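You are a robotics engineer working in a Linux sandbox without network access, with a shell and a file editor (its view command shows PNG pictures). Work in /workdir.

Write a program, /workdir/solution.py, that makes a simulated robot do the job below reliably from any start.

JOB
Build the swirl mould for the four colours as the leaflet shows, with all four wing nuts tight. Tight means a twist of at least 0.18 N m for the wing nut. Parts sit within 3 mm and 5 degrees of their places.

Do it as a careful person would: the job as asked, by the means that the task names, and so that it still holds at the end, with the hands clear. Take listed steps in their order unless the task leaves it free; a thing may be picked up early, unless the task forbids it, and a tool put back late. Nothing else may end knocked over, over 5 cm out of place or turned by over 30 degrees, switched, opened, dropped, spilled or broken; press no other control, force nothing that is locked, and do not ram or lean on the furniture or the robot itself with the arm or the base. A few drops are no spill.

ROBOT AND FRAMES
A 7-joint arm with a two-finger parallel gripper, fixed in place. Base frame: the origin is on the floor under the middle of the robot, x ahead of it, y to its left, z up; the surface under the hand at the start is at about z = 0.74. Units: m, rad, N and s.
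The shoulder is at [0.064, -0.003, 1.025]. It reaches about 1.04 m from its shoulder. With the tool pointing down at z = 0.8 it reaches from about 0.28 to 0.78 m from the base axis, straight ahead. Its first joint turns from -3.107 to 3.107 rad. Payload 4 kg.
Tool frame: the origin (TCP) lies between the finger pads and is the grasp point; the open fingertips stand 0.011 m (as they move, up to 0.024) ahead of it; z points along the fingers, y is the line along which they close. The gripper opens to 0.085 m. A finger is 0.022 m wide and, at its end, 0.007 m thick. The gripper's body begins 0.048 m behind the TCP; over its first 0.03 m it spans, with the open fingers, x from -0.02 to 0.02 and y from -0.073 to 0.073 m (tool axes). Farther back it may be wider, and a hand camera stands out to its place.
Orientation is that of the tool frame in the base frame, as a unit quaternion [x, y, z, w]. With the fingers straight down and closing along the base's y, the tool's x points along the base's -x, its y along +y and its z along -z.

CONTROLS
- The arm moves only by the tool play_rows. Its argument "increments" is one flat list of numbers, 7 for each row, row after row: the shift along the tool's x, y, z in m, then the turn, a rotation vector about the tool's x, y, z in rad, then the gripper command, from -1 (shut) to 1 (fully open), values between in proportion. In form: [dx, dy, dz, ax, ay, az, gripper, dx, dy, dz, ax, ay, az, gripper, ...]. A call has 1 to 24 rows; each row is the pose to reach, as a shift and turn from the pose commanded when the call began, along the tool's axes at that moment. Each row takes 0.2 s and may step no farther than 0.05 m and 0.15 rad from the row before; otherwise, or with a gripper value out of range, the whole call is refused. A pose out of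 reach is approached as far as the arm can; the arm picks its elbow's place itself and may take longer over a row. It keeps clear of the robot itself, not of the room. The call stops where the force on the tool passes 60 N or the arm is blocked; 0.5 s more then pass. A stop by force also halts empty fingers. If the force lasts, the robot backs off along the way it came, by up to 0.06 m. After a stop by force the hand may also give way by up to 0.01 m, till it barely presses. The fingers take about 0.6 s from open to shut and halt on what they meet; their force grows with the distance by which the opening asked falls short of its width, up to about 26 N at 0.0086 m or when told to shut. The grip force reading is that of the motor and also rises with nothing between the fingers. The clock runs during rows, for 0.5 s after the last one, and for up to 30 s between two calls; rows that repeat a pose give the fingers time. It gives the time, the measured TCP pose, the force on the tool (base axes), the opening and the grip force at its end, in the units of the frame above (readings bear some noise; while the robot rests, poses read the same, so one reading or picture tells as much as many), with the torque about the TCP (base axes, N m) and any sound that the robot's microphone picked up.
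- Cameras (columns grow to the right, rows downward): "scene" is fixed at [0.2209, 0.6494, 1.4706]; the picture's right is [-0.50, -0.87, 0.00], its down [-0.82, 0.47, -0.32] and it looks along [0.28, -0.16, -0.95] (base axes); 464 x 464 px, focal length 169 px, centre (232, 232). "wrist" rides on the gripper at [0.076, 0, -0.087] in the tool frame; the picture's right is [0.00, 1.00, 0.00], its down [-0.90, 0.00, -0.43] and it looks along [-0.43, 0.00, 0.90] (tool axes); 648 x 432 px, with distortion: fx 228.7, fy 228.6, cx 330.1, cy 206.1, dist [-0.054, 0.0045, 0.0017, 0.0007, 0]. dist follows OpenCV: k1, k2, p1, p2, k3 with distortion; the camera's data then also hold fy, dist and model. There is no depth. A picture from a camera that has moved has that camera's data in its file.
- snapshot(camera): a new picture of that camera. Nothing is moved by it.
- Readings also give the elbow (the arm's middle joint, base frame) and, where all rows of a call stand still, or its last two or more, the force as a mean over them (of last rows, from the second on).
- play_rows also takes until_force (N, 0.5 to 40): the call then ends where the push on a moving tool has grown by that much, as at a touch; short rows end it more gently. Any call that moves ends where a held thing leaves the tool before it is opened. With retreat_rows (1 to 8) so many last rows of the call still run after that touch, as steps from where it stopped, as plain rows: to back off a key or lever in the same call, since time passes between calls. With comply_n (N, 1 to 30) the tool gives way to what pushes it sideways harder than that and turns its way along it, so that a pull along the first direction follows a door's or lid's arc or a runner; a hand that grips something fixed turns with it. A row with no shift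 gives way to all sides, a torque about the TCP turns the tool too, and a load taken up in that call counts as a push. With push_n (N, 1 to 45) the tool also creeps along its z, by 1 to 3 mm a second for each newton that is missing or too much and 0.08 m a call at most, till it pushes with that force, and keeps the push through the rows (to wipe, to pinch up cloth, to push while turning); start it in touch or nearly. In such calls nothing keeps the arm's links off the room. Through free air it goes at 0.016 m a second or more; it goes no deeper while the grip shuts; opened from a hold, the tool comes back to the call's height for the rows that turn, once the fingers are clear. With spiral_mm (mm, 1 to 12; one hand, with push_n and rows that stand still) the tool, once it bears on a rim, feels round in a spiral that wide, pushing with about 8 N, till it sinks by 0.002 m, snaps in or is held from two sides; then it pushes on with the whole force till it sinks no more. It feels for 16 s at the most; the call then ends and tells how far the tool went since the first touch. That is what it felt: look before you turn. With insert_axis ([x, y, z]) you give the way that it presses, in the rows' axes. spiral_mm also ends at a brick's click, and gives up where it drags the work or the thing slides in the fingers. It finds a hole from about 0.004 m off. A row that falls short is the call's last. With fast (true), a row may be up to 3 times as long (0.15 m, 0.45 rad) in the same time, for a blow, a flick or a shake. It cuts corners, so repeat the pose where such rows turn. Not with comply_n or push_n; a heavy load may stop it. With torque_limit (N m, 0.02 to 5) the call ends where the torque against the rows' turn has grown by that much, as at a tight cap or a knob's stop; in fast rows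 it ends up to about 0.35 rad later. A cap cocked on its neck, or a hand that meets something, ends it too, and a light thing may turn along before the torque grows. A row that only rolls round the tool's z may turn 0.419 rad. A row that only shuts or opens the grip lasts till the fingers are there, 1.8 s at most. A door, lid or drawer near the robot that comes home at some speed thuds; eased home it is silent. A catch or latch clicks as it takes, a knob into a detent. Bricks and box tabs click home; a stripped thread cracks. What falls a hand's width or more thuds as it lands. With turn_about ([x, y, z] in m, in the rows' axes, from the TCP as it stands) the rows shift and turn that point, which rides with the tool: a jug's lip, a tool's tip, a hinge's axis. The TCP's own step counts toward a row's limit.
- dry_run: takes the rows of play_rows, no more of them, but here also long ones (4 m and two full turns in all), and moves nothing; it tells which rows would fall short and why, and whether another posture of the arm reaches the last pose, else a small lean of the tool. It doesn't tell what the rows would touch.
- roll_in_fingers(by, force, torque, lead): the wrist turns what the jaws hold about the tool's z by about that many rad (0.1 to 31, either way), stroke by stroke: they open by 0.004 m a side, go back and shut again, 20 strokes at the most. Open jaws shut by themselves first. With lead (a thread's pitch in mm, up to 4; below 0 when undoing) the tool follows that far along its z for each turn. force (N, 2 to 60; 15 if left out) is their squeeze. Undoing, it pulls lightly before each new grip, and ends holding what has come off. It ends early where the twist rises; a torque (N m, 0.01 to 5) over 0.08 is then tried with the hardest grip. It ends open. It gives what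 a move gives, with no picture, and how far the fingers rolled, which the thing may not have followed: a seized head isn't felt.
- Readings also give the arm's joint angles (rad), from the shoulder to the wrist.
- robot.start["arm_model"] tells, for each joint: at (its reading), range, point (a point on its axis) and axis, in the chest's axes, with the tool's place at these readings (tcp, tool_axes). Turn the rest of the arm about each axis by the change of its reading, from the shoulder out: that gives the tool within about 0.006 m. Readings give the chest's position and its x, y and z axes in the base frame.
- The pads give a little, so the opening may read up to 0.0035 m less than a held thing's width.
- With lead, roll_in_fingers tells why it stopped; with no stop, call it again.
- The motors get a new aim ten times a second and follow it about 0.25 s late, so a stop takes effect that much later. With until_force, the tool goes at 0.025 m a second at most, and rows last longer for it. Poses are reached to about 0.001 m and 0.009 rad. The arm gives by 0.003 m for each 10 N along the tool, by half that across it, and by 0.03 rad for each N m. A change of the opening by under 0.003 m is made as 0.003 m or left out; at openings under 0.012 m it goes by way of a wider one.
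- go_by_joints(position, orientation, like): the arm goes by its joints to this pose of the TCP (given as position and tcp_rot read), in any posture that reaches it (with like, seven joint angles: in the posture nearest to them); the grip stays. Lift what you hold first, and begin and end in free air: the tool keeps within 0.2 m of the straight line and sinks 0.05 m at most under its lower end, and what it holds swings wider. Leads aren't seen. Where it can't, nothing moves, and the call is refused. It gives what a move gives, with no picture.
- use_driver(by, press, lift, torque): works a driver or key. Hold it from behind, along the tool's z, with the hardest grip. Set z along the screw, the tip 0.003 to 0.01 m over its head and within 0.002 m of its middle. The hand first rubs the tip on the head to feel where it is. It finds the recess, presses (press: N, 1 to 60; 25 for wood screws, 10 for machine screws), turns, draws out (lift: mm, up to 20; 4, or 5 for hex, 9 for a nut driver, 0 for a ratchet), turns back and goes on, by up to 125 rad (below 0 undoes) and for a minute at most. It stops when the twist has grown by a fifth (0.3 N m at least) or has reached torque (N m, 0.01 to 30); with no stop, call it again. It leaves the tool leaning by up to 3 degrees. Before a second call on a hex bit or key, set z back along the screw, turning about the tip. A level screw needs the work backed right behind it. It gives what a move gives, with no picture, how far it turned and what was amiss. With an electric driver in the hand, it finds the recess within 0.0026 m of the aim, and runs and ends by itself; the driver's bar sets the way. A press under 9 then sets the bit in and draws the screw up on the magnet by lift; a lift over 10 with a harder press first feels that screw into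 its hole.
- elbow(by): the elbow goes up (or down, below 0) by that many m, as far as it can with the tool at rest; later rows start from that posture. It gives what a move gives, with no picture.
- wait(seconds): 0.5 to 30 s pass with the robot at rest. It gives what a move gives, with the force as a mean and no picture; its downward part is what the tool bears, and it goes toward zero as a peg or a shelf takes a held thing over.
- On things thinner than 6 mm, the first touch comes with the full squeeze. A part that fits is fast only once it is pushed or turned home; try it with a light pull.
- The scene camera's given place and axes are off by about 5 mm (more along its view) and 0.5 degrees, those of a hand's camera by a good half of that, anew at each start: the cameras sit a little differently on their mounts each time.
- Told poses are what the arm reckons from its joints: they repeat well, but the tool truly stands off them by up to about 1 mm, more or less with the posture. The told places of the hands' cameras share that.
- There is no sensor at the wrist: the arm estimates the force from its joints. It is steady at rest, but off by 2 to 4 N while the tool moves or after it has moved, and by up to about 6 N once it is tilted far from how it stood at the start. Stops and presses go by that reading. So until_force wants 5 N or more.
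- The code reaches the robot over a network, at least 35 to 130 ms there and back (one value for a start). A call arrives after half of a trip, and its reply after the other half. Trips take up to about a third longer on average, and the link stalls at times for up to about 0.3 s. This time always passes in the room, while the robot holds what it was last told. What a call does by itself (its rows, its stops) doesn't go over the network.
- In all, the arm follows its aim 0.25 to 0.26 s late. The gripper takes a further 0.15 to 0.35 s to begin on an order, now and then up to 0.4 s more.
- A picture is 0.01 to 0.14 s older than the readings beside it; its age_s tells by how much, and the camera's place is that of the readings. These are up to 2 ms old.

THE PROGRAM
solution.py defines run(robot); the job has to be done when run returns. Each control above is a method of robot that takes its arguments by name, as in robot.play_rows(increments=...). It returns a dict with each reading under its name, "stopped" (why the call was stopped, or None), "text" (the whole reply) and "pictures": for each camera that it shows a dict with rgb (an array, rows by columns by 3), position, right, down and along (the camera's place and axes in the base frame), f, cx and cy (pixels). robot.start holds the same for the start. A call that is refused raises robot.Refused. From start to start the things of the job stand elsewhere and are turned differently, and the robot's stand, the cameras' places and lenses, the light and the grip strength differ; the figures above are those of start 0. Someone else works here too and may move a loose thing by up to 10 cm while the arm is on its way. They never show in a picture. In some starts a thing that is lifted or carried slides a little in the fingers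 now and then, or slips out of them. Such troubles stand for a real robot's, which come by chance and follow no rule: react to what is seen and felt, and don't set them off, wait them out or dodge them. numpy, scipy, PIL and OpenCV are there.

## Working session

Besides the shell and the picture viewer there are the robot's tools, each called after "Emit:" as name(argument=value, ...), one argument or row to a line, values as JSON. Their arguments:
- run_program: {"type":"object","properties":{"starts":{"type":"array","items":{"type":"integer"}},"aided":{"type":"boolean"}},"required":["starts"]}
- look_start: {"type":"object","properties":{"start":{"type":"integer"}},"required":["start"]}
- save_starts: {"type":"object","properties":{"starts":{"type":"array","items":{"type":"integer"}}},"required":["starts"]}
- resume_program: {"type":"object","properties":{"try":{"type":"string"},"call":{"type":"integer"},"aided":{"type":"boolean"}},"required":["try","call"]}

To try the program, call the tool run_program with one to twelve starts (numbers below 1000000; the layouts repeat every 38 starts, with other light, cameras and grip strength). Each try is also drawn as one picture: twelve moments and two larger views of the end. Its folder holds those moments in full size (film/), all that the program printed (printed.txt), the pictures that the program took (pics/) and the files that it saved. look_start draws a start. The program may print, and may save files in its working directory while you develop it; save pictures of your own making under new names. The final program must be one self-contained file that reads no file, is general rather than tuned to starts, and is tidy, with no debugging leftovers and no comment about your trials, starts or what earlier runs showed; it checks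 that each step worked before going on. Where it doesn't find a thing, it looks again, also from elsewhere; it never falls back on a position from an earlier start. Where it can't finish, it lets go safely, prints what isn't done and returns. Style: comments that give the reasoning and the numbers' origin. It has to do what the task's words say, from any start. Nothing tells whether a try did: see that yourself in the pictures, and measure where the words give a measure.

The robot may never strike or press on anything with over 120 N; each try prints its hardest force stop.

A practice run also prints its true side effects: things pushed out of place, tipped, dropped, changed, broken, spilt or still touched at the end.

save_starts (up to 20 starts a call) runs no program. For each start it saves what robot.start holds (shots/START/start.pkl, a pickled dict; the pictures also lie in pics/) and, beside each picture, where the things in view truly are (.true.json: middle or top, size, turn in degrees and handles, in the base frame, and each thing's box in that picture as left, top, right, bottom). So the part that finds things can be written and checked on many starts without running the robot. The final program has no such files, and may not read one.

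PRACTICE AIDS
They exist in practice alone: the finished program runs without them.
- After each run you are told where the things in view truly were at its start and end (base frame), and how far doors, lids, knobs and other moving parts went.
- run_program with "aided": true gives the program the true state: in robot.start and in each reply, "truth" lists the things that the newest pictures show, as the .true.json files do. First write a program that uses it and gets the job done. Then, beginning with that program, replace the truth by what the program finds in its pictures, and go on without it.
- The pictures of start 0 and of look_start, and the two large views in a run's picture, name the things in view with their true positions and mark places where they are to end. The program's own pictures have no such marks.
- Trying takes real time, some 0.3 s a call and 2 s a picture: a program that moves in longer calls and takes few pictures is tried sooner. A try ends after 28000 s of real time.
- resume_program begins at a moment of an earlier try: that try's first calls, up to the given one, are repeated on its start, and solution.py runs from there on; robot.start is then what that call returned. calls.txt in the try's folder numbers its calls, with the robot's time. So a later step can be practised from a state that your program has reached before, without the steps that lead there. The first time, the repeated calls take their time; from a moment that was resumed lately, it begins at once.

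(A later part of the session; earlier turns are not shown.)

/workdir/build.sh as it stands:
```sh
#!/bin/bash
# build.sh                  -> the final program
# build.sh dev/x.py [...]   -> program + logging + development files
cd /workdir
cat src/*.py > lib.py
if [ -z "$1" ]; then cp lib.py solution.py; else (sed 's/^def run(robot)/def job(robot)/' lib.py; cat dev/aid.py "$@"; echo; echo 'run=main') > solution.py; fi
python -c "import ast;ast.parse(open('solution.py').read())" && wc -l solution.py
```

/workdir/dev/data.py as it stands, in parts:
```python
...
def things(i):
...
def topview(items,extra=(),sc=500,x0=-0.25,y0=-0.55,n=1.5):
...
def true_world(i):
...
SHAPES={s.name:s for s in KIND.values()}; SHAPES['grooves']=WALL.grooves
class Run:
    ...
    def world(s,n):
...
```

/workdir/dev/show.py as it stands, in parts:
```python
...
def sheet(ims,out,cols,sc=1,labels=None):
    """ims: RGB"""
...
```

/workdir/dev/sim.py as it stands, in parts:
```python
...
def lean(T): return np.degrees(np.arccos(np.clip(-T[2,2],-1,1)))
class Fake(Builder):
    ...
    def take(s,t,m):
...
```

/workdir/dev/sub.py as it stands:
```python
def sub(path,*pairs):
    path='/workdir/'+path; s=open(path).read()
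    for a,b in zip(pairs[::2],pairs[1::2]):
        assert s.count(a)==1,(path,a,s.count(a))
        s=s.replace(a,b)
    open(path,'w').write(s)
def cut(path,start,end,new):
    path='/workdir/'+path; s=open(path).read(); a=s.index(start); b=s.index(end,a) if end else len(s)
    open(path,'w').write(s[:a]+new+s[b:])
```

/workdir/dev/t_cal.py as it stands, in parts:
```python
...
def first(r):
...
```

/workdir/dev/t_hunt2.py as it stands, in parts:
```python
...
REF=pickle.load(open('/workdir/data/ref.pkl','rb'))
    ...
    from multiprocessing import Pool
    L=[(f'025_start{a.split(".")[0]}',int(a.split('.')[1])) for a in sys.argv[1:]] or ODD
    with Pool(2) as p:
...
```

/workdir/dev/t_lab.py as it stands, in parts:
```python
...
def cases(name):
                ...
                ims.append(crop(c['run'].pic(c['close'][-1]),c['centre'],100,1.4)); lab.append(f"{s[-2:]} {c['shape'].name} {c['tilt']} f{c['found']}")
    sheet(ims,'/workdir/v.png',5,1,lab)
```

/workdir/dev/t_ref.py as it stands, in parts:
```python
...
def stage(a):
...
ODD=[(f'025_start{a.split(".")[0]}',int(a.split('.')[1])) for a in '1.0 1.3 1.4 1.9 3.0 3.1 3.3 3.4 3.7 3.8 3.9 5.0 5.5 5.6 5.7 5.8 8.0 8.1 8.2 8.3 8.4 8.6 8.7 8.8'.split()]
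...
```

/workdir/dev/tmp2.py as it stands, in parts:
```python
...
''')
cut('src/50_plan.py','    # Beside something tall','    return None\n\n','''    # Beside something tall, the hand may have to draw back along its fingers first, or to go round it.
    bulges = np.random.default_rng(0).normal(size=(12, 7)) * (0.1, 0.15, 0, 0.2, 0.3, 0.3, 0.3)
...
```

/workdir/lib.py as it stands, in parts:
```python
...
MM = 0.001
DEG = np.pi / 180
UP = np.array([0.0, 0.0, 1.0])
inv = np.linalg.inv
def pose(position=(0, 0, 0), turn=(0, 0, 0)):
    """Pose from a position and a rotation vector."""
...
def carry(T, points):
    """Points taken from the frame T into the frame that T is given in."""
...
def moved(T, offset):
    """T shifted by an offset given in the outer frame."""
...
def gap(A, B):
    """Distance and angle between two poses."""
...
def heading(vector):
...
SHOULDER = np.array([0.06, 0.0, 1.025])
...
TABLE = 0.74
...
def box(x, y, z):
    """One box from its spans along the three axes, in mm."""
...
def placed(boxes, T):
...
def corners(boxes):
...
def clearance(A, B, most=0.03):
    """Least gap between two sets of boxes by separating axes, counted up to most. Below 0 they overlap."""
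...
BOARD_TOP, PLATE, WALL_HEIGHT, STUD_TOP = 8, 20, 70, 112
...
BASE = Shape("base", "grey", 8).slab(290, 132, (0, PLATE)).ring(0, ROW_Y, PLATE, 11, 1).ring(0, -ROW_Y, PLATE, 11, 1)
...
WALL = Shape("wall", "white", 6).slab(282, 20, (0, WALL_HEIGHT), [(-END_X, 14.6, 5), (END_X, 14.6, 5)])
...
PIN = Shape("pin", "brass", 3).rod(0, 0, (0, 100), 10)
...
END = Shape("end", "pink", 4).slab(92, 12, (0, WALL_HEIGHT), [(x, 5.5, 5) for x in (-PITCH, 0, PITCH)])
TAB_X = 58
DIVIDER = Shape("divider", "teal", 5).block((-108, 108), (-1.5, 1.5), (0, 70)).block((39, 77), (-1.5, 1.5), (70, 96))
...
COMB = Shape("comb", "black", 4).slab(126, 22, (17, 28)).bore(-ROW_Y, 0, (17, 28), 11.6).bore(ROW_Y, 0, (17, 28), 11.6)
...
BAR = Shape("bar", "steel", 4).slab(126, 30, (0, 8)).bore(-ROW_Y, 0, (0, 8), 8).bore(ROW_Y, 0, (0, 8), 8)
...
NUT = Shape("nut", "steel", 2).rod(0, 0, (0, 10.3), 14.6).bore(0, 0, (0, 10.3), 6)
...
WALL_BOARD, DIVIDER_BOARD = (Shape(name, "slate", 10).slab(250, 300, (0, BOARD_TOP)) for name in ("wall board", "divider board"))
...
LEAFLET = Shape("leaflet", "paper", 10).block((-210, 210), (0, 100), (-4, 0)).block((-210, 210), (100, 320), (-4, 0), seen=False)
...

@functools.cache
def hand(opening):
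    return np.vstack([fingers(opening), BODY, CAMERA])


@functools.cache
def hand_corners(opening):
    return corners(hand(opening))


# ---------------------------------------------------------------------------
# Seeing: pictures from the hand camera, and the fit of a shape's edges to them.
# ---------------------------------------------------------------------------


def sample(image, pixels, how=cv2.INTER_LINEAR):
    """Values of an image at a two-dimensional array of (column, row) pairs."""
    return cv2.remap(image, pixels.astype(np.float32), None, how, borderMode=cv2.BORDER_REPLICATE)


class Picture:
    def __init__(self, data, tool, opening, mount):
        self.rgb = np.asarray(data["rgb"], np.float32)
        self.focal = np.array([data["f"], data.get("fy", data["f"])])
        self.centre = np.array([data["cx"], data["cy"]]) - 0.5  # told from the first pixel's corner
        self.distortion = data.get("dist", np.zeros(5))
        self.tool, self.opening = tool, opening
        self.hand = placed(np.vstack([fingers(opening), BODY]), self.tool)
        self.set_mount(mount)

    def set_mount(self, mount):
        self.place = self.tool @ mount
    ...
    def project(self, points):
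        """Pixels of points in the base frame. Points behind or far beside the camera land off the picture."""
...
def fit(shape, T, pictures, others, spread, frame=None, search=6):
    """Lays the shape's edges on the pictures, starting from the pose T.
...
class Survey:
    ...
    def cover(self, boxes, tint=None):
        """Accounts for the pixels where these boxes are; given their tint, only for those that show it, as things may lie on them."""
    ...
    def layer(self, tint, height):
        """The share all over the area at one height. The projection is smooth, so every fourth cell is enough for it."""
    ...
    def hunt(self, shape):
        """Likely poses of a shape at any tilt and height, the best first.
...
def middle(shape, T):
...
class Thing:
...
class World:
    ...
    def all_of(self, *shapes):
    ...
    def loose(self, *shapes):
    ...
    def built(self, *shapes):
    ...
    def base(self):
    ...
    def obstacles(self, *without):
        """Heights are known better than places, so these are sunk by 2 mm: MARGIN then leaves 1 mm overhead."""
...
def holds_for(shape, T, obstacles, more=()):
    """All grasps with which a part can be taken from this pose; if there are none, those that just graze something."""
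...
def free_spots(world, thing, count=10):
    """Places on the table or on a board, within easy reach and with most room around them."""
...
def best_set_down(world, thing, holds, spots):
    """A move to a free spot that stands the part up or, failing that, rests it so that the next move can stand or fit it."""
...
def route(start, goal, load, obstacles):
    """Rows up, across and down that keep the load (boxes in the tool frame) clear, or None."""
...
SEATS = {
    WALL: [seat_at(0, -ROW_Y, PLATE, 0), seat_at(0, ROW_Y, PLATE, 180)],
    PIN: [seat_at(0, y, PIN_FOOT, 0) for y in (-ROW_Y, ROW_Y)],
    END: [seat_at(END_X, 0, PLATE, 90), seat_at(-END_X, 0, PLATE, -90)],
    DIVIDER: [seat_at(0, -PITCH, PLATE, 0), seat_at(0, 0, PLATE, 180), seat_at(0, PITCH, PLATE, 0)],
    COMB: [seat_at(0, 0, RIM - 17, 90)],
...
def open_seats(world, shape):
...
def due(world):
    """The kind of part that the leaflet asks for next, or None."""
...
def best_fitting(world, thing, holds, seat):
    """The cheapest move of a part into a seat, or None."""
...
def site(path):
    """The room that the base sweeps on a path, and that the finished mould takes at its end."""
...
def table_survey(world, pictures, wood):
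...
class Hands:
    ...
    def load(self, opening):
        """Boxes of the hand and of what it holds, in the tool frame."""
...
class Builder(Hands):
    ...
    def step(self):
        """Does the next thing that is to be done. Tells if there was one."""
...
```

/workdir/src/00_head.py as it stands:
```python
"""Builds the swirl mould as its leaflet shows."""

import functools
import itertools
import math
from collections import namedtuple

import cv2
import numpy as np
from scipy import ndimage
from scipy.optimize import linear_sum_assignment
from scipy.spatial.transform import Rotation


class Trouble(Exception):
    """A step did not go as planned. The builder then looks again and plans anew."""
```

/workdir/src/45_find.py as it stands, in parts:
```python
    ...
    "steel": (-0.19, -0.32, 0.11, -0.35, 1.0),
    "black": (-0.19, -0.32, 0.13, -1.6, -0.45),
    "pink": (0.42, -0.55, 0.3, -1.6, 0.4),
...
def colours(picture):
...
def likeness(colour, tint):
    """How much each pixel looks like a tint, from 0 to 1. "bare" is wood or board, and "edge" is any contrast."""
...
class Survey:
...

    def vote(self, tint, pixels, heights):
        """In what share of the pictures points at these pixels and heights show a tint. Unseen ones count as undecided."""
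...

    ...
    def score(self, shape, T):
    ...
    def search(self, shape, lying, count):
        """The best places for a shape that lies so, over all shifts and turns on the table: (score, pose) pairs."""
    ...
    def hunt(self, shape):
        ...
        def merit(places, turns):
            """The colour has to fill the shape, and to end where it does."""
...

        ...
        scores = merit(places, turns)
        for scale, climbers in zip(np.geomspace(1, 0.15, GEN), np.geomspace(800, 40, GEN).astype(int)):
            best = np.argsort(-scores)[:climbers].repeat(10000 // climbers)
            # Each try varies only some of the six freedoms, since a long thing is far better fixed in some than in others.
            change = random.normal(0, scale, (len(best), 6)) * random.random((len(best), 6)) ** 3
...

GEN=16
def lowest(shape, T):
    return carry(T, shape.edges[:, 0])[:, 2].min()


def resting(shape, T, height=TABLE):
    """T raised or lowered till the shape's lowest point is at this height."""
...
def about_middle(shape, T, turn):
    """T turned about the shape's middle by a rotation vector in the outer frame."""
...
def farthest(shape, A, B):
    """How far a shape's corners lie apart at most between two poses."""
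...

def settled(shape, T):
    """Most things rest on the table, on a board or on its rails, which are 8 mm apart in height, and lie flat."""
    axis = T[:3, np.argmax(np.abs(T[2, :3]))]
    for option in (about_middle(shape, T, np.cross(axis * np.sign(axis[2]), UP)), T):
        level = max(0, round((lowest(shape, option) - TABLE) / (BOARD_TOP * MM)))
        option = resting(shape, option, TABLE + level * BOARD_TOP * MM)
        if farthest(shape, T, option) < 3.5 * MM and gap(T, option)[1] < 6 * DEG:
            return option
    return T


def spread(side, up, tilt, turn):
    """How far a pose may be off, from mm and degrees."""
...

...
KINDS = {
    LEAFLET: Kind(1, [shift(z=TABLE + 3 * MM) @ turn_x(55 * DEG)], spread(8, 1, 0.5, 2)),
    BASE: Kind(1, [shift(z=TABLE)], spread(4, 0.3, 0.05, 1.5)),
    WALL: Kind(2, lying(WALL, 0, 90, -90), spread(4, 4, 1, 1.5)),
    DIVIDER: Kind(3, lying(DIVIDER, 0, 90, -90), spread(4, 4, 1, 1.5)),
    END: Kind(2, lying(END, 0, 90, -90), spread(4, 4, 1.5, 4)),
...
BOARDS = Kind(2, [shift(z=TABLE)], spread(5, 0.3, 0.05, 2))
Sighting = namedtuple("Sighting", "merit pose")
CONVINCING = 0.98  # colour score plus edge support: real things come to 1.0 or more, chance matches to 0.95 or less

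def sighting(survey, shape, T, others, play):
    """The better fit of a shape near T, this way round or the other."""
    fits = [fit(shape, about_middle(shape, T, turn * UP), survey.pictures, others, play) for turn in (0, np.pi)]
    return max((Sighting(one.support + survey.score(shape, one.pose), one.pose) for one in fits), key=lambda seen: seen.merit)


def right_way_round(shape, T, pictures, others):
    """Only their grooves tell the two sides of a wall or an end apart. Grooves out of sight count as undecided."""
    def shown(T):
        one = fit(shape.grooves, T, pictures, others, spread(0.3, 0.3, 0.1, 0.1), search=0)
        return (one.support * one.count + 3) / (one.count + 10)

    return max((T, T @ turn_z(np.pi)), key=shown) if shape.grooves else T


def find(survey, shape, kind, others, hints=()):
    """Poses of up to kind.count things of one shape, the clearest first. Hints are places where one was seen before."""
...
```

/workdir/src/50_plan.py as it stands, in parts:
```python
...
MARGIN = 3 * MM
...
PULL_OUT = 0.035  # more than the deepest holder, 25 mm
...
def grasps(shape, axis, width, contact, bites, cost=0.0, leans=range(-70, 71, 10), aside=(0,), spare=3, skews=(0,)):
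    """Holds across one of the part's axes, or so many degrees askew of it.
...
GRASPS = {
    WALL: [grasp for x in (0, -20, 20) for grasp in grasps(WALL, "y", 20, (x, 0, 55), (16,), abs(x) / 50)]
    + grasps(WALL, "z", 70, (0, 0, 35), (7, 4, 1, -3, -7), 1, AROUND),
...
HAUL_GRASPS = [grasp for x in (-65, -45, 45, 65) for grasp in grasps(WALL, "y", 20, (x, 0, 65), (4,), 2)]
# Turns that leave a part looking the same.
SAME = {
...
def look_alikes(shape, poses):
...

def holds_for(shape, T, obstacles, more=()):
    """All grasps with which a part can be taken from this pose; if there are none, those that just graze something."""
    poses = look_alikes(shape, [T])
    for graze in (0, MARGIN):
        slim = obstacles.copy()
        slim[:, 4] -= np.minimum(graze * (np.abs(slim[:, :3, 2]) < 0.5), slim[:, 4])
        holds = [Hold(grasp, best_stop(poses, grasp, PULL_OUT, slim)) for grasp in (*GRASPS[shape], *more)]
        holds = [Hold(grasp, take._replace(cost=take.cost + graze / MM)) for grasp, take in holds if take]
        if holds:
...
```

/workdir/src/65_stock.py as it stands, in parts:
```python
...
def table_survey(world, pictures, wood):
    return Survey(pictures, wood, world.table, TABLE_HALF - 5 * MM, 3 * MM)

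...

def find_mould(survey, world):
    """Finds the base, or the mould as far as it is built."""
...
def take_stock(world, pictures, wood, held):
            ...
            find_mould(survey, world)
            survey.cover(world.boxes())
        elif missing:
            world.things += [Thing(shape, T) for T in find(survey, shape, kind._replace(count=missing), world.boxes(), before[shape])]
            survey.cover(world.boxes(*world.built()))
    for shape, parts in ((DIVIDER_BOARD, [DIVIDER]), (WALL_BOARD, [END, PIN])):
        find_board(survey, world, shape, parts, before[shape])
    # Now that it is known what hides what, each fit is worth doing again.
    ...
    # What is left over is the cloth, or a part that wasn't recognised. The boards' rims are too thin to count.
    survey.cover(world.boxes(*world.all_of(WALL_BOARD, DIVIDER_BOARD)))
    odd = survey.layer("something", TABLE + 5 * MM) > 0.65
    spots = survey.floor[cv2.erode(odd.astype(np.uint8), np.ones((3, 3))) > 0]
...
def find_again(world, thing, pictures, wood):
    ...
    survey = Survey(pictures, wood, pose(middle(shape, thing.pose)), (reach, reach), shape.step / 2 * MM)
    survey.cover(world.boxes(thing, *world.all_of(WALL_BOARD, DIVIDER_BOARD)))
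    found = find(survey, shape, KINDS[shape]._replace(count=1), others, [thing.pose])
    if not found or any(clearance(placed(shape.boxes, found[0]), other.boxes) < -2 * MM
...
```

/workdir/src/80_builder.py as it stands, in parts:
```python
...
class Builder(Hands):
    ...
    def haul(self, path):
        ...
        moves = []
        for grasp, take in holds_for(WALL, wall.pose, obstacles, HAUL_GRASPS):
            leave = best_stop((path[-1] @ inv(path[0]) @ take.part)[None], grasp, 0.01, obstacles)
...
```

```bash
cd /workdir/dev; cat > tmp.py <<'EOF'
from sub import *
sub('src/45_find.py','''    def vote(self,''','''    def confine(self):
        """Leaves out what lies beyond the area. Floor and walls have the colours of steel and of the mould."""
        rim = np.vstack([self.floor[0], self.floor[:, -1], self.floor[-1, ::-1], self.floor[::-1, 0]]) + TABLE * UP
        for picture, mask, tops in zip(self.pictures, self.open, self.tops):
            beyond = cv2.fillPoly(np.ones_like(mask), [np.rint(picture.project(rim)).astype(np.int32)], 0)
            mask *= 1 - beyond * likeness(self.colours[self.pictures.index(picture)], "neutral")
            np.maximum(tops, beyond * 2, out=tops)
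        return self

    def vote(self,''',
'''    "black": (''','''    "neutral": (-0.19, -0.32, 0.2, -9, 9),
    "black": (''',
'''            best = np.argsort(-scores)[:climbers].repeat(10000 // climbers)
''','''            best = leaders(scores, np.rint(places / (2 * length)), climbers).repeat(10000 // climbers)
''',
'''def lowest(''','''def leaders(scores, groups, count):
    """Indices of the best scores. Each counts for less the more there are ahead of it in its group, so that no place takes all."""
    order = np.argsort(-scores)[:20 * count]
    ahead = Counter()
    handicap = []
    for group in map(tuple, groups[order]):
        handicap.append(ahead[group] / count)
        ahead[group] += 1
    return order[np.argsort(handicap - scores[order])[:count]]


def lowest(''')
sub('src/00_head.py','import namedtuple','import Counter, namedtuple')
sub('src/65_stock.py','TABLE_HALF - 5 * MM, 3 * MM)','TABLE_HALF - 5 * MM, 3 * MM).confine()')
EOF
python tmp.py; cd ..; ./build.sh dev/full.py; cd dev; OMP_NUM_THREADS=1 python t_hunt2.py 1.0 3.0 3.1 5.0 5.6 8.0 8.1 8.6 3.3 5.7 8.7
```

```text
2190 solution.py
1.0 nut@90 3.5+0.9s min 2 ok 1 [0] best 0 e=1 0.75+0.81 ref 0.80
3.0 nut@117 3.5+1.1s min 8 ok 0 [] best 39 e=430 0.86+0.53 ref 0.64
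3.1 bar@0 3.6+0.7s min 482 ok 0 [] best 30 e=753 0.70+0.57 ref 0.31
5.0 nut@90 3.4+0.8s min 400 ok 0 [] best 11 e=530 0.75+0.50 ref 0.72
5.6 wall@90 3.4+1.0s min 3 ok 3 [0, 1, 2] best 2 e=0 0.90+0.62 ref 0.62
8.0 nut@90 3.6+1.3s min 151 ok 0 [] best 38 e=805 0.61+0.46 ref 0.50
8.1 bar@0 3.4+0.7s min 17 ok 0 [] best 38 e=498 0.93+0.27 ref 0.34
8.6 wall@101 3.6+1.4s min 8 ok 1 [11] best 11 e=0 0.89+0.64 ref 0.64
3.3 comb@114 3.5+1.8s min 2 ok 9 [1, 2, 4] best 14 e=1 0.64+0.68 ref 0.68
5.7 divider@35 3.4+1.4s min 5 ok 7 [1, 3, 7] best 16 e=0 0.70+0.54 ref 0.54
8.7 divider@95 2.8+1.3s min 3 ok 1 [5] best 5 e=0 0.81+0.63 ref 0.63
```

```bash
cd /workdir/dev; cat > t_mask.py <<'EOF'
from t_hunt2 import *
ims=[]
for a in sys.argv[1:]:
    a=(f'025_start{a.split(".")[0]}',int(a.split('.')[1]))
    c,r,w,pics,tr,wood,shape=stage(a); s=table_survey(w,pics,wood)
    for t in w.things:
        if 'board' not in t.shape.name: s.cover(t.boxes,None if t.shape is LEAFLET else t.shape.tint)
    V=np.dstack([s.layer(shape.tint,z) for z in np.arange(TABLE,TABLE+0.15,0.006)])
    im=np.dstack([V[...,:4].max(2),V[...,4:12].max(2),V[...,12:].max(2)])**2*255
    im=np.ascontiguousarray(im.astype(np.uint8))
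    for T,col in [(T,(255,255,0)) for T in s.hunt(shape)]+[(REF[a],(0,255,255))]:
        u=(carry(inv(s.area),middle(shape,T))[:2]+s.half)/s.cell; cv2.circle(im,(int(u[1]),int(u[0])),3 if col[0] else 12,col,1)
    ims.append(im)
    p=pics[int(np.argmin([np.linalg.norm(p.project(c['centre'][None])[0]-(324,170)) for p in pics]))]; i=pics.index(p)
    l=likeness(s.colours[i],shape.tint)*s.open[i]; ims.append(cv2.resize(p.rgb*0.6*np.dstack([s.open[i]]*2+[1+0*l])+np.dstack([l,0*l,0*l])*200,(437,264)))
sheet(ims,'/workdir/v.png',2,1.4)
EOF
OMP_NUM_THREADS=1 python t_mask.py 5.0 3.0 8.1
```

```text
(no output)
```

View /workdir/v.png

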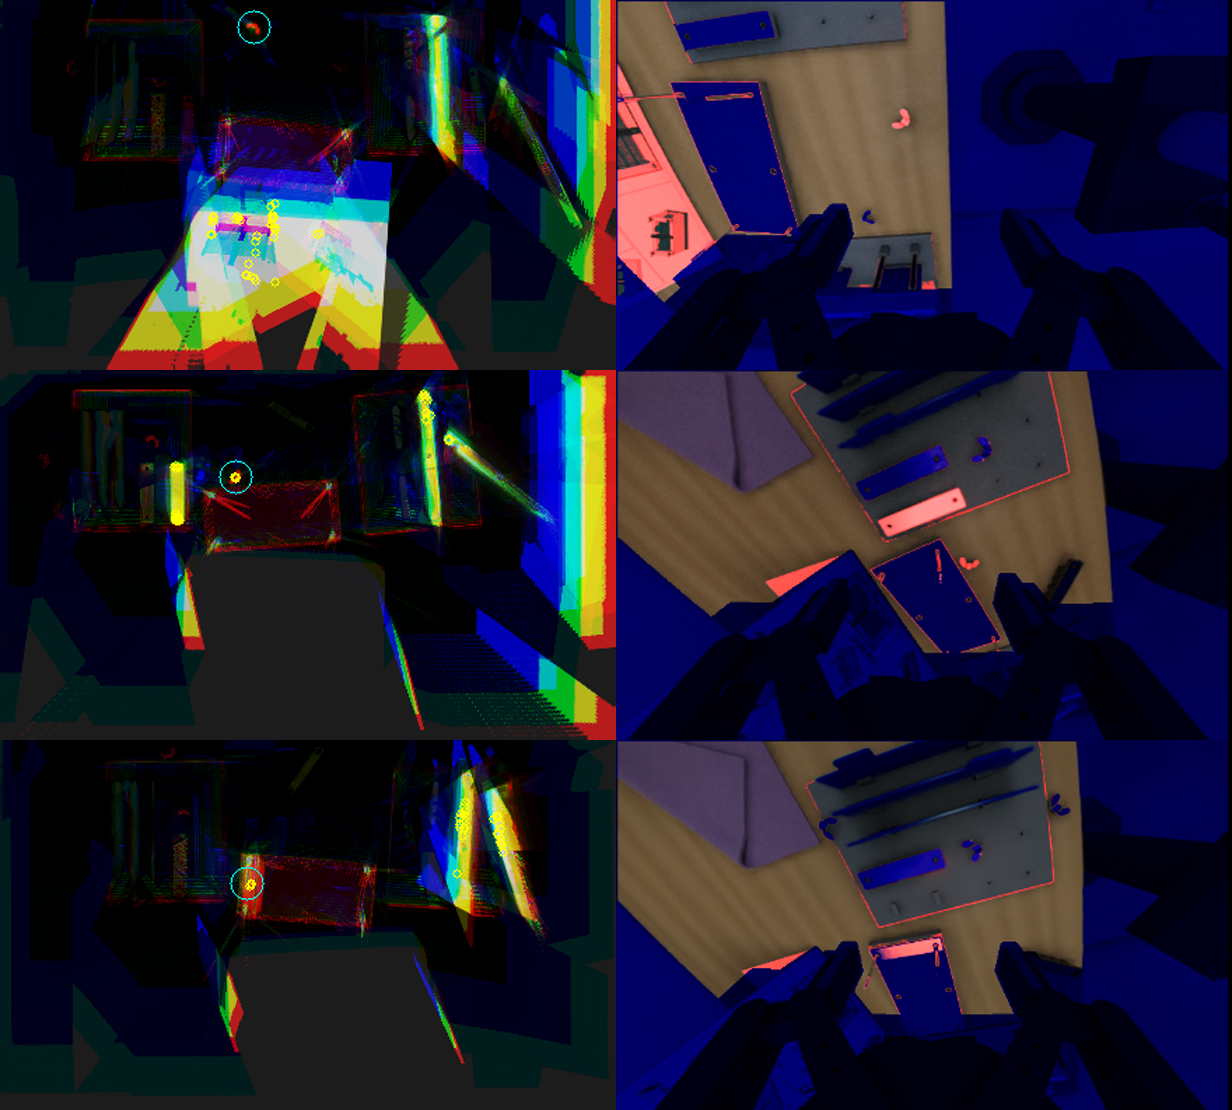

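```bash
cd /workdir/dev; cat > tmp.py <<'EOF'
from sub import *
cut('src/45_find.py','    def confine(self','    def vote(self','''    def confine(self):
        """Leaves out what is grey beyond the area: floor and walls have the colours of steel and of the mould."""
        rim = np.vstack([self.floor[0], self.floor[:, -1], self.floor[-1, ::-1], self.floor[::-1, 0]]) + TABLE * UP
        for picture, colour, mask, tops in zip(self.pictures, self.colours, self.open, self.tops):
            beyond = cv2.fillPoly(np.ones_like(mask), [np.rint(picture.project(rim)).astype(np.int32)], 0)
            mask *= 1 - beyond * likeness(colour, "neutral")
            np.maximum(tops, beyond * 2, out=tops)
        return self

''')
cut('src/45_find.py','def settled(','def spread(','''def settled(shape, T):
    """Most things lie flat on the table or on a board, and bars on their rails."""
    axis = T[:3, np.argmax(np.abs(T[2, :3]))]
    for option in (about_middle(shape, T, np.cross(axis * np.sign(axis[2]), UP)), T):
        level = np.clip(round((lowest(shape, option) - TABLE) / (BOARD_TOP * MM)), 0, 2 if shape is BAR else 1)
        option = resting(shape, option, TABLE + level * BOARD_TOP * MM)
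        if farthest(shape, T, option) < 3.5 * MM and gap(T, option)[1] < 6 * DEG:
            return option
    return T


''')
cut('src/45_find.py','def sighting(','def right_way_round(','''def sighting(survey, shape, T, others, play):
    """A fit near T and its merit. A few edges match anywhere, and nothing lies under the table's top."""
    one = fit(shape, T, survey.pictures, others, play)
    if lowest(shape, one.pose) < TABLE - 5 * MM and shape in SEATS:
        return Sighting(0, one.pose)
    return Sighting(one.support * min(1, one.count / 100) + survey.score(shape, one.pose), one.pose)


def turned_over(shape, T):
    """The other three ways that a shape's body can fill the same place."""
    centre = shape.boxes[0, 3] if shape is DIVIDER else middle(shape, np.eye(4))
    return [T @ pose(centre, np.pi * axis) @ pose(-centre) for axis in np.eye(3)]


''')
cut('src/45_find.py','def find(survey',None,'''def find(survey, shape, kind, others, hints=(), anyhow=False):
    """Poses of up to kind.count things of one shape, the clearest first.

    Hints are places where one was seen before. With anyhow, the things may have fallen and lie in any way.
    """
    def new(T):
        return all(clearance(placed(shape.boxes, T), placed(shape.boxes, old)) > (-MM if shape is not DIVIDER else -2.5 * MM)
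                   and np.linalg.norm(middle(shape, T) - middle(shape, old)) > 5 * MM for old in found)

    def sightings_near(poses, play):
        return [sighting(survey, shape, T, others, play) for T in poses]

    guesses = [guess for T in kind.poses for guess in survey.search(shape, T, 6 * kind.count)]
    guesses = [T for _, T in sorted(guesses, key=lambda guess: -guess[0])]
    sightings = sightings_near(hints, kind.spread) + sightings_near(survey.hunt(shape) if anyhow else [], FALLEN)
    found = []
    # One thing gives rise to many guesses, so they are tried a few at a time, and weeded after each find.
    for _ in range(kind.count + 1):
        sightings += sightings_near([about_middle(shape, T, turn * UP) for T in guesses[:4] for turn in (0, np.pi)], kind.spread)
        sightings = [seen for seen in sightings if new(seen.pose)]
        if anyhow and sightings:
            T = max(sightings, key=lambda seen: seen.merit).pose
            sightings += sightings_near([T, *turned_over(shape, T)], FALLEN)
        best = max((seen for seen in sightings if new(seen.pose)), key=lambda seen: seen.merit, default=None)
        found += [best.pose] if best and best.merit > CONVINCING else []
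        guesses = [T for T in guesses[4:] if new(T)]
        if len(found) == kind.count:
            break
    return found


''')
sub('src/45_find.py','Sighting = namedtuple','FALLEN = spread(4, 4, 5, 4)\nSighting = namedtuple',
'np.geomspace(1, 0.15, GEN), np.geomspace(800, 40, GEN)','np.geomspace(1, 0.15, 16), np.geomspace(800, 40, 16)','GEN=16\n','')
sub('src/65_stock.py','TABLE_HALF - 5 * MM, 3 * MM)','TABLE_HALF - (5 * MM, 40 * MM), 3 * MM)',
'''            survey.cover(world.boxes())
        elif missing:
            world.things += [Thing(shape, T) for T in find(survey, shape, kind._replace(count=missing), world.boxes(), before[shape])]
            survey.cover(world.boxes(*world.built()))
''','''        elif missing:
            poses = find(survey, shape, kind._replace(count=missing), world.boxes(), before[shape], shape in SEATS)
            world.things += [Thing(shape, T) for T in poses]
        account_for(survey, world.built() if shape is BASE else world.loose(shape))
''',
'''def find_mould(''','''def account_for(survey, things):
    for shape in {thing.shape for thing in things}:
        boxes = np.vstack([thing.boxes for thing in things if thing.shape is shape])
        if shape is LEAFLET:  # its pictures have the colours of all the parts, and its sheet curls
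            boxes[:, 4] += 8 * MM
            survey.cover(boxes)
        else:
            survey.cover(boxes, "steel" if shape is WALL else shape.tint)  # in the shade, white is as dark as steel


def find_mould(''',
'''    survey.cover(world.boxes(*world.all_of(WALL_BOARD, DIVIDER_BOARD)))
    odd''','''    survey.cover(world.boxes(*world.all_of(WALL_BOARD, DIVIDER_BOARD)))
    odd''',
'''    survey.cover(world.boxes(thing, *world.all_of(WALL_BOARD, DIVIDER_BOARD)))
''','''    account_for(survey, [other for other in world.all_of(*KINDS) if other is not thing])
''')
EOF
python tmp.py; cd ..; ./build.sh dev/full.py; cd dev; OMP_NUM_THREADS=1 python t_hunt.py 1.4 1.9 3.3 3.6 3.9 5.6 5.7 5.9 8.3 8.4 8.6 8.9
```

```text
2219 solution.py
t1.4 end 51s: 
t1.9 pin 52s: 
t3.3 comb 54s: MISS bar@0, MISS nut@65, FALSE nut
t3.6 wall 54s: MISS bar@0, MISS nut@65
t3.9 pin 56s: MISS bar@0, MISS nut@65, off nut 2mm 113/90
t5.6 wall 55s: 
t5.7 divider 53s: off divider 16mm 35/3
t5.9 pin 52s: MISS nut@90, FALSE nut
t8.3 comb 55s: MISS bar@0, FALSE bar
t8.4 end 54s: MISS bar@0, FALSE nut
t8.6 wall 52s: MISS bar@0
t8.9 pin 54s: MISS bar@0, FALSE bar
```

```bash
cd /workdir/dev; cat > t_odd.py <<'EOF'
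from t_hunt2 import *
from sim import lean
def chain(w,t,n=4):
    out=[]
    for _ in range(n):
        H=holds_for(t.shape,t.pose,w.obstacles(t))
        if not H: return out+['NO HOLD']
        m=[m for s in open_seats(w,t.shape) if (m:=best_fitting(w,t,H,s))]
        if m: return out+[f'fit {lean(m[0].take.part@m[0].grasp.pose):.0f}/{lean(m[0].leave.part@m[0].grasp.pose):.0f} w{m[0].grasp.width/MM:.0f} c{m[0].cost:.1f}']
        m=best_set_down(w,t,H,free_spots(w,t))
        if not m: return out+[f'NO MOVE ({len(H)} holds)']
        out.append(f'set {lean(m.take.part@m.grasp.pose):.0f}/{lean(m.leave.part@m.grasp.pose):.0f} w{m.grasp.width/MM:.0f} c{m.cost:.1f} z{np.round(m.leave.part[2,:3],1)}'); t.pose=m.leave.part
        if t.pose[2,2]>0.85: t.pose=resting(t.shape,pose(t.pose[:3,3],(0,0,heading(t.pose[:3,0]))),corners(t.boxes)[:,2].min())
    return out+['LOOP']
def one(a):
    c,r,w,pics,tr,wood,shape=stage(a); t=Thing(shape,settled(shape,REF[a])); w.things.append(t); t0=time.time()
    w.things=[x for x in w.things if x.seat is None or x.shape is BASE]
    w.clutter=w.clutter[[clearance(b[None],t.boxes)>0.02 for b in w.clutter]]
    w.keep_out=site([w.base.pose])
    return f"{a[0][-1:]}.{a[1]} {shape.name}@{c['tilt']} "+', '.join(chain(w,t))+f' {time.time()-t0:.0f}s'
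if __name__=='__main__':
    from multiprocessing import Pool
    L=[(f'025_start{a.split(".")[0]}',int(a.split('.')[1])) for a in sys.argv[1:]] or ODD
    with Pool(2) as p:
        for o in p.imap(one,L): print(o,flush=True)
EOF
OMP_NUM_THREADS=1 python t_odd.py
```

```text
1.0 nut@90 fit 13/80 w35 c1.9 1s
1.3 comb@0 fit 10/10 w22 c0.1 0s
1.4 end@57 set 36/80 w70 c6.8 z[ 1.  0. -0.], fit 60/30 w12 c2.6 1s
1.9 pin@90 NO HOLD 0s
3.0 nut@117 set 29/10 w10 c2.2 z[ 0. -1.  0.], fit 20/70 w35 c2.4 1s
3.1 bar@0 NO HOLD 0s
3.3 comb@114 set 25/63 w11 c5.1 z[-0.   0.5  0.9], fit 0/0 w22 c0.0 1s
3.4 end@68 NO HOLD 0s
3.7 divider@91 NO HOLD 0s
3.8 end@0 fit 0/0 w12 c0.0 0s
3.9 pin@90 fit 25/70 w10 c2.3 0s
5.0 nut@90 set 9/0 w10 c1.1 z[ 0. -1.  0.], fit 20/70 w35 c1.8 2s
5.5 pin@90 fit 26/70 w10 c2.3 0s
5.6 wall@90 set 47/40 w70 c3.0 z[ 1.  0. -0.], fit 50/40 w20 c1.9 1s
5.7 divider@35 fit 45/10 w38 c1.3 0s
5.8 end@90 NO HOLD 0s
8.0 nut@90 NO HOLD 0s
8.1 bar@0 NO HOLD 0s
8.2 divider@85 fit 35/50 w38 c2.8 0s
8.3 comb@0 fit 10/10 w22 c0.1 0s
8.4 end@101 set 32/60 w70 c4.9 z[ 1.  0. -0.], set 20/70 w12 c1.8 z[0. 0. 1.], fit 10/10 w12 c0.1 1s
8.6 wall@101 NO HOLD 0s
8.7 divider@95 NO HOLD 0s
8.8 end@90 set 3/70 w70 c3.5 z[-1.  0.  0.], fit 70/20 w12 c3.8 1s
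```

```bash
cd /workdir/dev; cat > tmp.py <<'EOF'
from t_odd import *
ims=[];lab=[]
for a in sys.argv[1:]:
    a=(f'025_start{a.split(".")[0]}',int(a.split('.')[1]))
    c,r,w,pics,tr,wood,shape=stage(a); T=REF[a]; m=middle(shape,T)
    ims.append(topview([(t.shape,t.pose) for t in w.things],[(placed(shape.boxes,T),(0,255,0))],sc=800,x0=m[0]-0.2,y0=m[1]-0.2,n=0.4))
    lab.append(f"{a[0][-1]}.{a[1]} rho {np.hypot(*(m-SHOULDER)[:2]):.2f} z {(m[2]-TABLE)/MM:.0f}")
sheet(ims,'/workdir/v.png',4,1,lab)
EOF
python tmp.py 1.9 3.4 3.7 5.8 8.0 8.6 8.7
```

```text
(no output)
```

View /workdir/v.png

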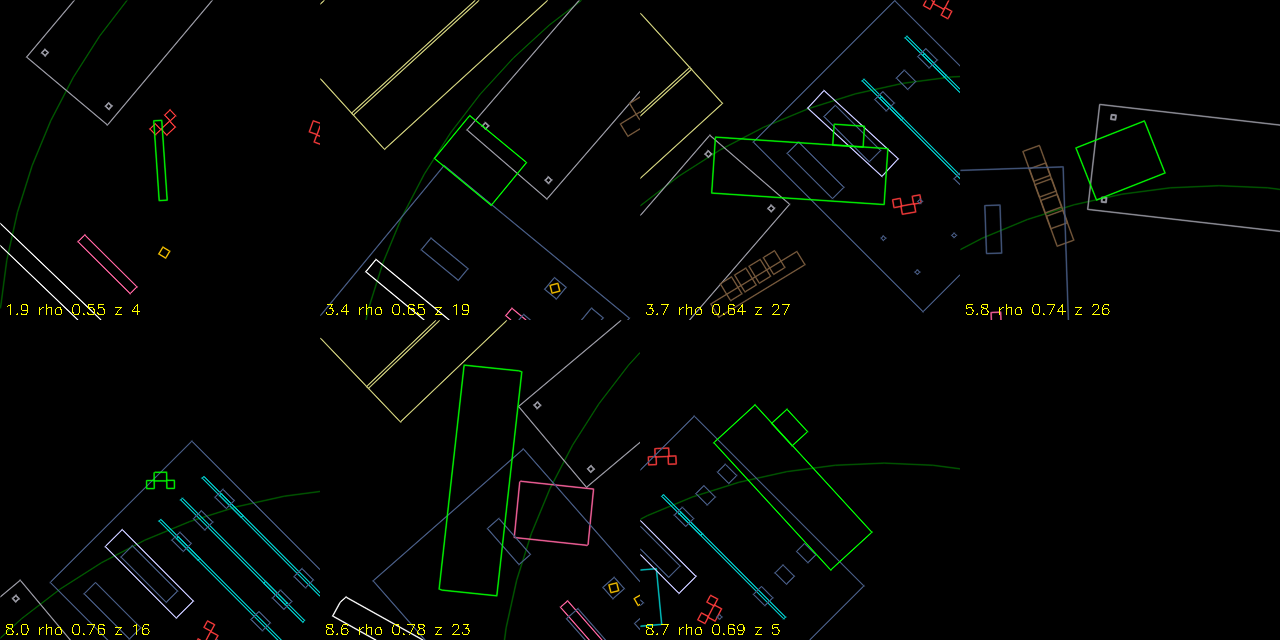

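```bash
cd /workdir/dev; python -c "import mujoco" 2>&1 | tail -1; cat > tmp.py <<'EOF'
from sub import *
sub('src/50_plan.py',
'''# Turns that leave a part looking the same.''','''

@functools.cache
def odd_grasps(shape):
    """More holds, for a part that has fallen among other things: all along its edges, and by its faces all round."""
    def along(axis, width, places, bites):
        return [grasp for contact in places for grasp in grasps(shape, axis, width, contact, bites, 2, range(-180, 180, 15), spare=spare)]

    spare = 0.5 if shape is DIVIDER else 2
    if shape is WALL:  # held farther out than this, its weight would turn it in the fingers
        return (along("z", 70, [(x, 0, 35) for x in (-75, -50, -25, 25, 50, 75)], (2, -4))
                + along("y", 20, [(x, 0, 60) for x in (-75, -45, 0, 45, 75)], (3,)))
    if shape is END:
        return (along("z", 70, [(x, 0, 35) for x in (-42, -20, 20, 42)], (3, -2))
                + along("y", 12, [(x, 0, z) for x in (-39, 0, 39) for z in (35, 63)], (4,)))
    if shape is DIVIDER:
        return (along("z", 70, [(x, 0, 35) for x in (-100, -65, -30, 0, 25, 95)], (4, 0.3))
                + along("y", 3, [(TAB_X, 0, 88), (-101, 0, 35), (101, 0, 35)]
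                        + [(x, 0, z) for x in (-101, -50, 0, 50, 101) for z in (7, 63)], (4,)))
    if shape is PIN:
        return along("y", 10, [(0, 0, z) for z in (50, 65, 80)], (3, 0))
    if shape is BAR:
        return (along("y", 30, [(x, 0, 4) for x in (0, 20, 40, 58)], (2.5, -1))
                + along("z", 8, [(x, 9, 4) for x in (0, 30, 57)], (3,)))
    if shape is COMB:
        return (along("y", 22, [(x, 0, z) for x, z in ((20, 22), (40, 22), (58, 22), (31, 7), (10, 7))], (3, 0))
                + along("z", 28, [(x, 0, 14) for x in (-31, 31)], (5, -3)))
    return along("y", 3, [(13, 0, 15)], (4,)) + along("y", 14.6, [(0, 0, 5)], (3, 1))


# Turns that leave a part looking the same.''',
'''def holds_for(shape, T, obstacles, more=()):
    """All grasps with which a part can be taken from this pose; if there are none, those that just graze something."""
    poses = look_alikes(shape, [T])
    for graze in (0, MARGIN):
        slim = obstacles.copy()
        slim[:, 4] -= np.minimum(graze * (np.abs(slim[:, :3, 2]) < 0.5), slim[:, 4])
        holds = [Hold(grasp, best_stop(poses, grasp, PULL_OUT, slim)) for grasp in (*GRASPS[shape], *more)]
''','''def holds_for(shape, T, obstacles, choice=None):
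    """All grasps with which a part can be taken from this pose; if there are none, those that just graze something."""
    poses = look_alikes(shape, [T])
    for graze in (0, MARGIN):
        slim = obstacles.copy()
        slim[:, 4] -= np.minimum(graze * (np.abs(slim[:, :3, 2]) < 0.5), slim[:, 4])
        holds = [Hold(grasp, best_stop(poses, grasp, PULL_OUT, slim)) for grasp in choice or GRASPS[shape]]
''')
sub('src/80_builder.py','obstacles, HAUL_GRASPS):','obstacles, GRASPS[WALL] + HAUL_GRASPS):')
sub('dev/t_odd.py','''        if not H: return out+['NO HOLD']
        m=[m for s''','''        if not H or not any(best_fitting(w,t,H,s) for s in open_seats(w,t.shape)) and not best_set_down(w,t,H,free_spots(w,t)): H=holds_for(t.shape,t.pose,w.obstacles(t),odd_grasps(t.shape)); out.append(f'odd{len(H)}')
        if not H: return out+['NO HOLD']
        m=[m for s''')
EOF
python tmp.py; cd ..; ./build.sh dev/full.py; cd dev; OMP_NUM_THREADS=1 python t_odd.py 1.9 3.4 3.7 5.8 8.0 8.6 8.7; python -c "
from data import *
print({s.name:(len(GRASPS[s]),len(odd_grasps(s))) for s in SEATS})"
```

```text
2249 solution.py
1.9 pin@90 odd38, fit 15/75 w10 c4.8 0s
3.4 end@68 odd0, NO HOLD 0s
3.7 divider@91 odd36, NO MOVE (36 holds) 1s
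5.8 end@90 odd0, NO HOLD 0s
8.0 nut@90 odd0, NO HOLD 0s
8.6 wall@101 odd0, NO HOLD 0s
8.7 divider@95 odd14, set 7/0 w70 c2.9 z[0. 1. 0.], fit 30/60 w38 c6.2 0s
{'wall': (228, 458), 'pin': (120, 276), 'end': (370, 564), 'divider': (214, 710), 'comb': (596, 566), 'bar': (432, 465), 'nut': (1276, 110)}
```

```bash
cd /workdir/dev; cat > dropsim.py <<'EOF'
# plausible resting poses of parts dropped on their way, for testing the planner
from sim import *
import copy,os
def settle_pose(shape,T,others,rng):
    others=np.vstack([box((-2000,2000),(-2000,2000),(600,740)),others]); C=corners(shape.boxes); cm=shape.boxes[0,3] if shape is not COMB else middle(shape,np.eye(4))
    ok=lambda T:clearance(placed(shape.boxes,T),others,0.002)>=0
    while not ok(T): T=moved(T,0.005*UP)
    def fall(T,s):
        while s>0.0002:
            if ok(moved(T,-s*UP)): T=moved(T,-s*UP)
            else: s/=2
        return T
    T=fall(T,0.008); near=others[[clearance(b[None],placed(shape.boxes,T),0.2)<0.12 for b in others]]; others=near; fails=0
    while fails<120:
        a=rng.choice([0.15,0.05,0.015]); c=carry(T,cm)
        k=rng.normal(size=3)*(1,1,0.3)*a if rng.random()<0.6 else T[:3,rng.integers(3)]*rng.normal()*a
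        p=carry(T,C[rng.integers(len(C))]*rng.random()**0.3+0*cm) if rng.random()<0.7 else c
        N=moved(pose(p,k)@pose(-p)@T,rng.normal(size=3)*(1,1,0.5)*a*0.01)
        dz=carry(N,cm)[2]-c[2]
        if dz<-1e-5 and ok(N): T=fall(N,0.001); fails=0 if dz<-1e-4 else fails+1
        else: fails+=1
    return T
class Drop(Exception): pass
class Dropper(Fake):
    def put(s,leave,rise,tag):
        t,m=s.held,s.m; B=leave.part@m.grasp.pose
        rows=route(s.at,moved(B,rise*UP),np.vstack([hand(m.grasp.width),placed(t.shape.boxes,inv(m.grasp.pose))]),s.world.obstacles(t))
        if rows and not(t.shape is NUT and s.rng.random()<0.6):
            for _ in range(2):
                i=s.rng.integers(4,len(rows)); T=rows[i]@inv(m.grasp.pose)
                if np.linalg.norm((T-t.pose)[:2,3])<0.03: continue
                T=moved(about_middle(t.shape,T,s.rng.normal(size=3)*0.15),s.rng.normal(size=3)*(1,1,0)*(0.03 if t.shape in(NUT,PIN) else 0.012))
                if s.rng.random()<0.6: T=about_middle(t.shape,T,T[:3,0]*s.rng.choice([-1,1])*s.rng.uniform(0.4,1.5))
                w=s.world; P=settle_pose(t.shape,T,w.boxes(t),s.rng)
                s.cases.append((dict(table=w.table,clutter=w.clutter,keep_out=w.keep_out,things=[(x.shape.name,P if x is t else x.pose,None if x.seat is None else (-1 if x.shape is BASE else [q is x.seat for q in SEATS[x.shape]].index(True)),x.tight,x.cleared) for x in w.things]),w.things.index(t)))
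        super().put(leave,rise,tag)
def make(i):
    f=Dropper(true_world(i)); f.rng=np.random.default_rng(i); f.cases=[]
    try:
        for _ in range(40):
            if not f.step(): break
    except Trouble: pass
    return [(i,*c) for c in f.cases]
if __name__=='__main__':
    from multiprocessing import Pool
    with Pool(2) as p: C=sum(p.map(make,[0,1,2,3,4,5,6,7,8,9,10,12,13,17,18,22],1),[])
    pickle.dump(C,open('/workdir/data/drops.pkl','wb')); print(len(C))
EOF
time OMP_NUM_THREADS=1 timeout 570 python dropsim.py
```

```text
437
real	2m56.507s
user	5m33.707s
sys	0m0.649s
```

```bash
cd /workdir/dev; cat > t_drops.py <<'EOF'
from sim import *
from collections import Counter
C=pickle.load(open('/workdir/data/drops.pkl','rb'))
def case(k):
    i,d,j=C[k]; w=World(d['table']); w.clutter=d['clutter']; w.keep_out=d['keep_out']
    for n,T,q,tight,cl in d['things']:
        t=Thing(SHAPES[n],T); t.seat=None if q is None else np.eye(4) if q<0 else SEATS[SHAPES[n]][q]; t.tight=tight; t.cleared=cl; w.things.append(t)
    return w,w.things[j]
def chain(w,t,n=4):
    out=[]; seats=open_seats(w,t.shape) if due(w) is t.shape else []
    for _ in range(n):
        for choice in (None,odd_grasps(t.shape)):
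            H=holds_for(t.shape,t.pose,w.obstacles(t),choice)
            if any(best_fitting(w,t,H,s) for s in seats): return out+['Fit' if choice else 'fit']
            m=H and best_set_down(w,t,H,free_spots(w,t))
            if m: break
        if not m: return out+['NOMOVE' if H else 'NOHOLD']
        out.append('Set' if choice else 'set'); t.pose=m.leave.part
        if not seats: return out
        if t.pose[2,2]>0.85: t.pose=resting(t.shape,pose(t.pose[:3,3],(0,0,heading(t.pose[:3,0]))),corners(t.boxes)[:,2].min())
    return out+['LOOP']
def one(k):
    w,t=case(k); m=middle(t.shape,t.pose); l=carry(inv(w.base.pose),m)
    where='mould' if clearance(t.boxes,np.vstack([x.boxes for x in w.built()]))<0.003 else 'else'
    return k,t.shape.name,where,' '.join(chain(w,t))
if __name__=='__main__':
    from multiprocessing import Pool
    with Pool(2) as p: R=p.map(one,[int(a) for a in sys.argv[1:]] or range(len(C)),4)
    pickle.dump(R,open('/workdir/data/drops_out.pkl','wb'))
    for s in SEATS:
        for where in ('else','mould'): print(s.name,where,dict(Counter(r[3] for r in R if r[1]==s.name and r[2]==where).most_common()))
EOF
time OMP_NUM_THREADS=1 timeout 575 python t_drops.py
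```

```text
wall else {'fit': 12, 'Set fit': 3, 'set fit': 2, 'Fit': 2, 'NOHOLD': 1}
wall mould {'fit': 24, 'set fit': 12, 'Set fit': 3, 'NOHOLD': 2, 'set set fit': 1}
pin else {'NOHOLD': 9, 'Set fit': 8, 'set fit': 7, 'fit': 2, 'Set set fit': 1}
pin mould {'NOHOLD': 18, 'fit': 10, 'Set fit': 2, 'set fit': 2}
end else {'fit': 7, 'set fit': 6, 'set set fit': 5, 'Set set fit': 3, 'Set fit': 1}
end mould {'fit': 10, 'set set fit': 10, 'set fit': 8, 'NOHOLD': 2}
divider else {'NOMOVE': 22, 'fit': 13, 'NOHOLD': 1}
divider mould {'fit': 26, 'NOMOVE': 24, 'NOHOLD': 6, 'Fit': 2}
comb else {'fit': 5, 'set fit': 3, 'set': 2, 'NOHOLD': 1}
comb mould {'fit': 10, 'set fit': 7, 'set': 2, 'set set fit': 2, 'NOHOLD': 1, 'Set fit': 1}
bar else {'set': 11, 'fit': 9, 'NOMOVE': 6, 'NOHOLD': 6, 'Fit': 3}
bar mould {'NOHOLD': 14, 'fit': 14, 'Fit': 6, 'NOMOVE': 4, 'set': 2}
nut else {'fit': 14, 'set fit': 8, 'NOHOLD': 6, 'Fit': 5, 'set': 4, 'Set fit': 1, 'NOMOVE': 1}
nut mould {'fit': 8, 'NOHOLD': 6, 'Set fit': 5, 'set fit': 2, 'Fit': 1}
real	2m22.991s
user	4m35.632s
sys	0m0.119s
```

```bash
cd /workdir/dev; cat > t_dv.py <<'EOF'
from t_drops import *
R=pickle.load(open('/workdir/data/drops_out.pkl','rb')); ims=[];lab=[]
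for spec in sys.argv[1:]:
    n,where,res,cnt=spec.split(':'); L=[r for r in R if r[1]==n and where in r[2] and res in r[3]]
    for r in L[::max(1,len(L)//int(cnt))][:int(cnt)]:
        w,t=case(r[0]); m=middle(t.shape,t.pose)
        ims.append(topview([(x.shape,x.pose) for x in w.things if x is not t],[(t.boxes,(0,255,0))],sc=760,x0=m[0]-0.15,y0=m[1]-0.15,n=0.3))
        lab.append(f"{r[0]} z{(m[2]-TABLE)/MM:.0f} t{np.degrees(np.arccos(np.clip(t.pose[2,2],-1,1))):.0f} {r[3][-6:]}")
sheet(ims,'/workdir/v.png',6,1,lab)
EOF
python t_dv.py pin:else:NOHOLD:6 pin:mould:NOHOLD:6 divider::NO:6 bar::NO:6 nut::NO:6
```

```text
(no output)
```

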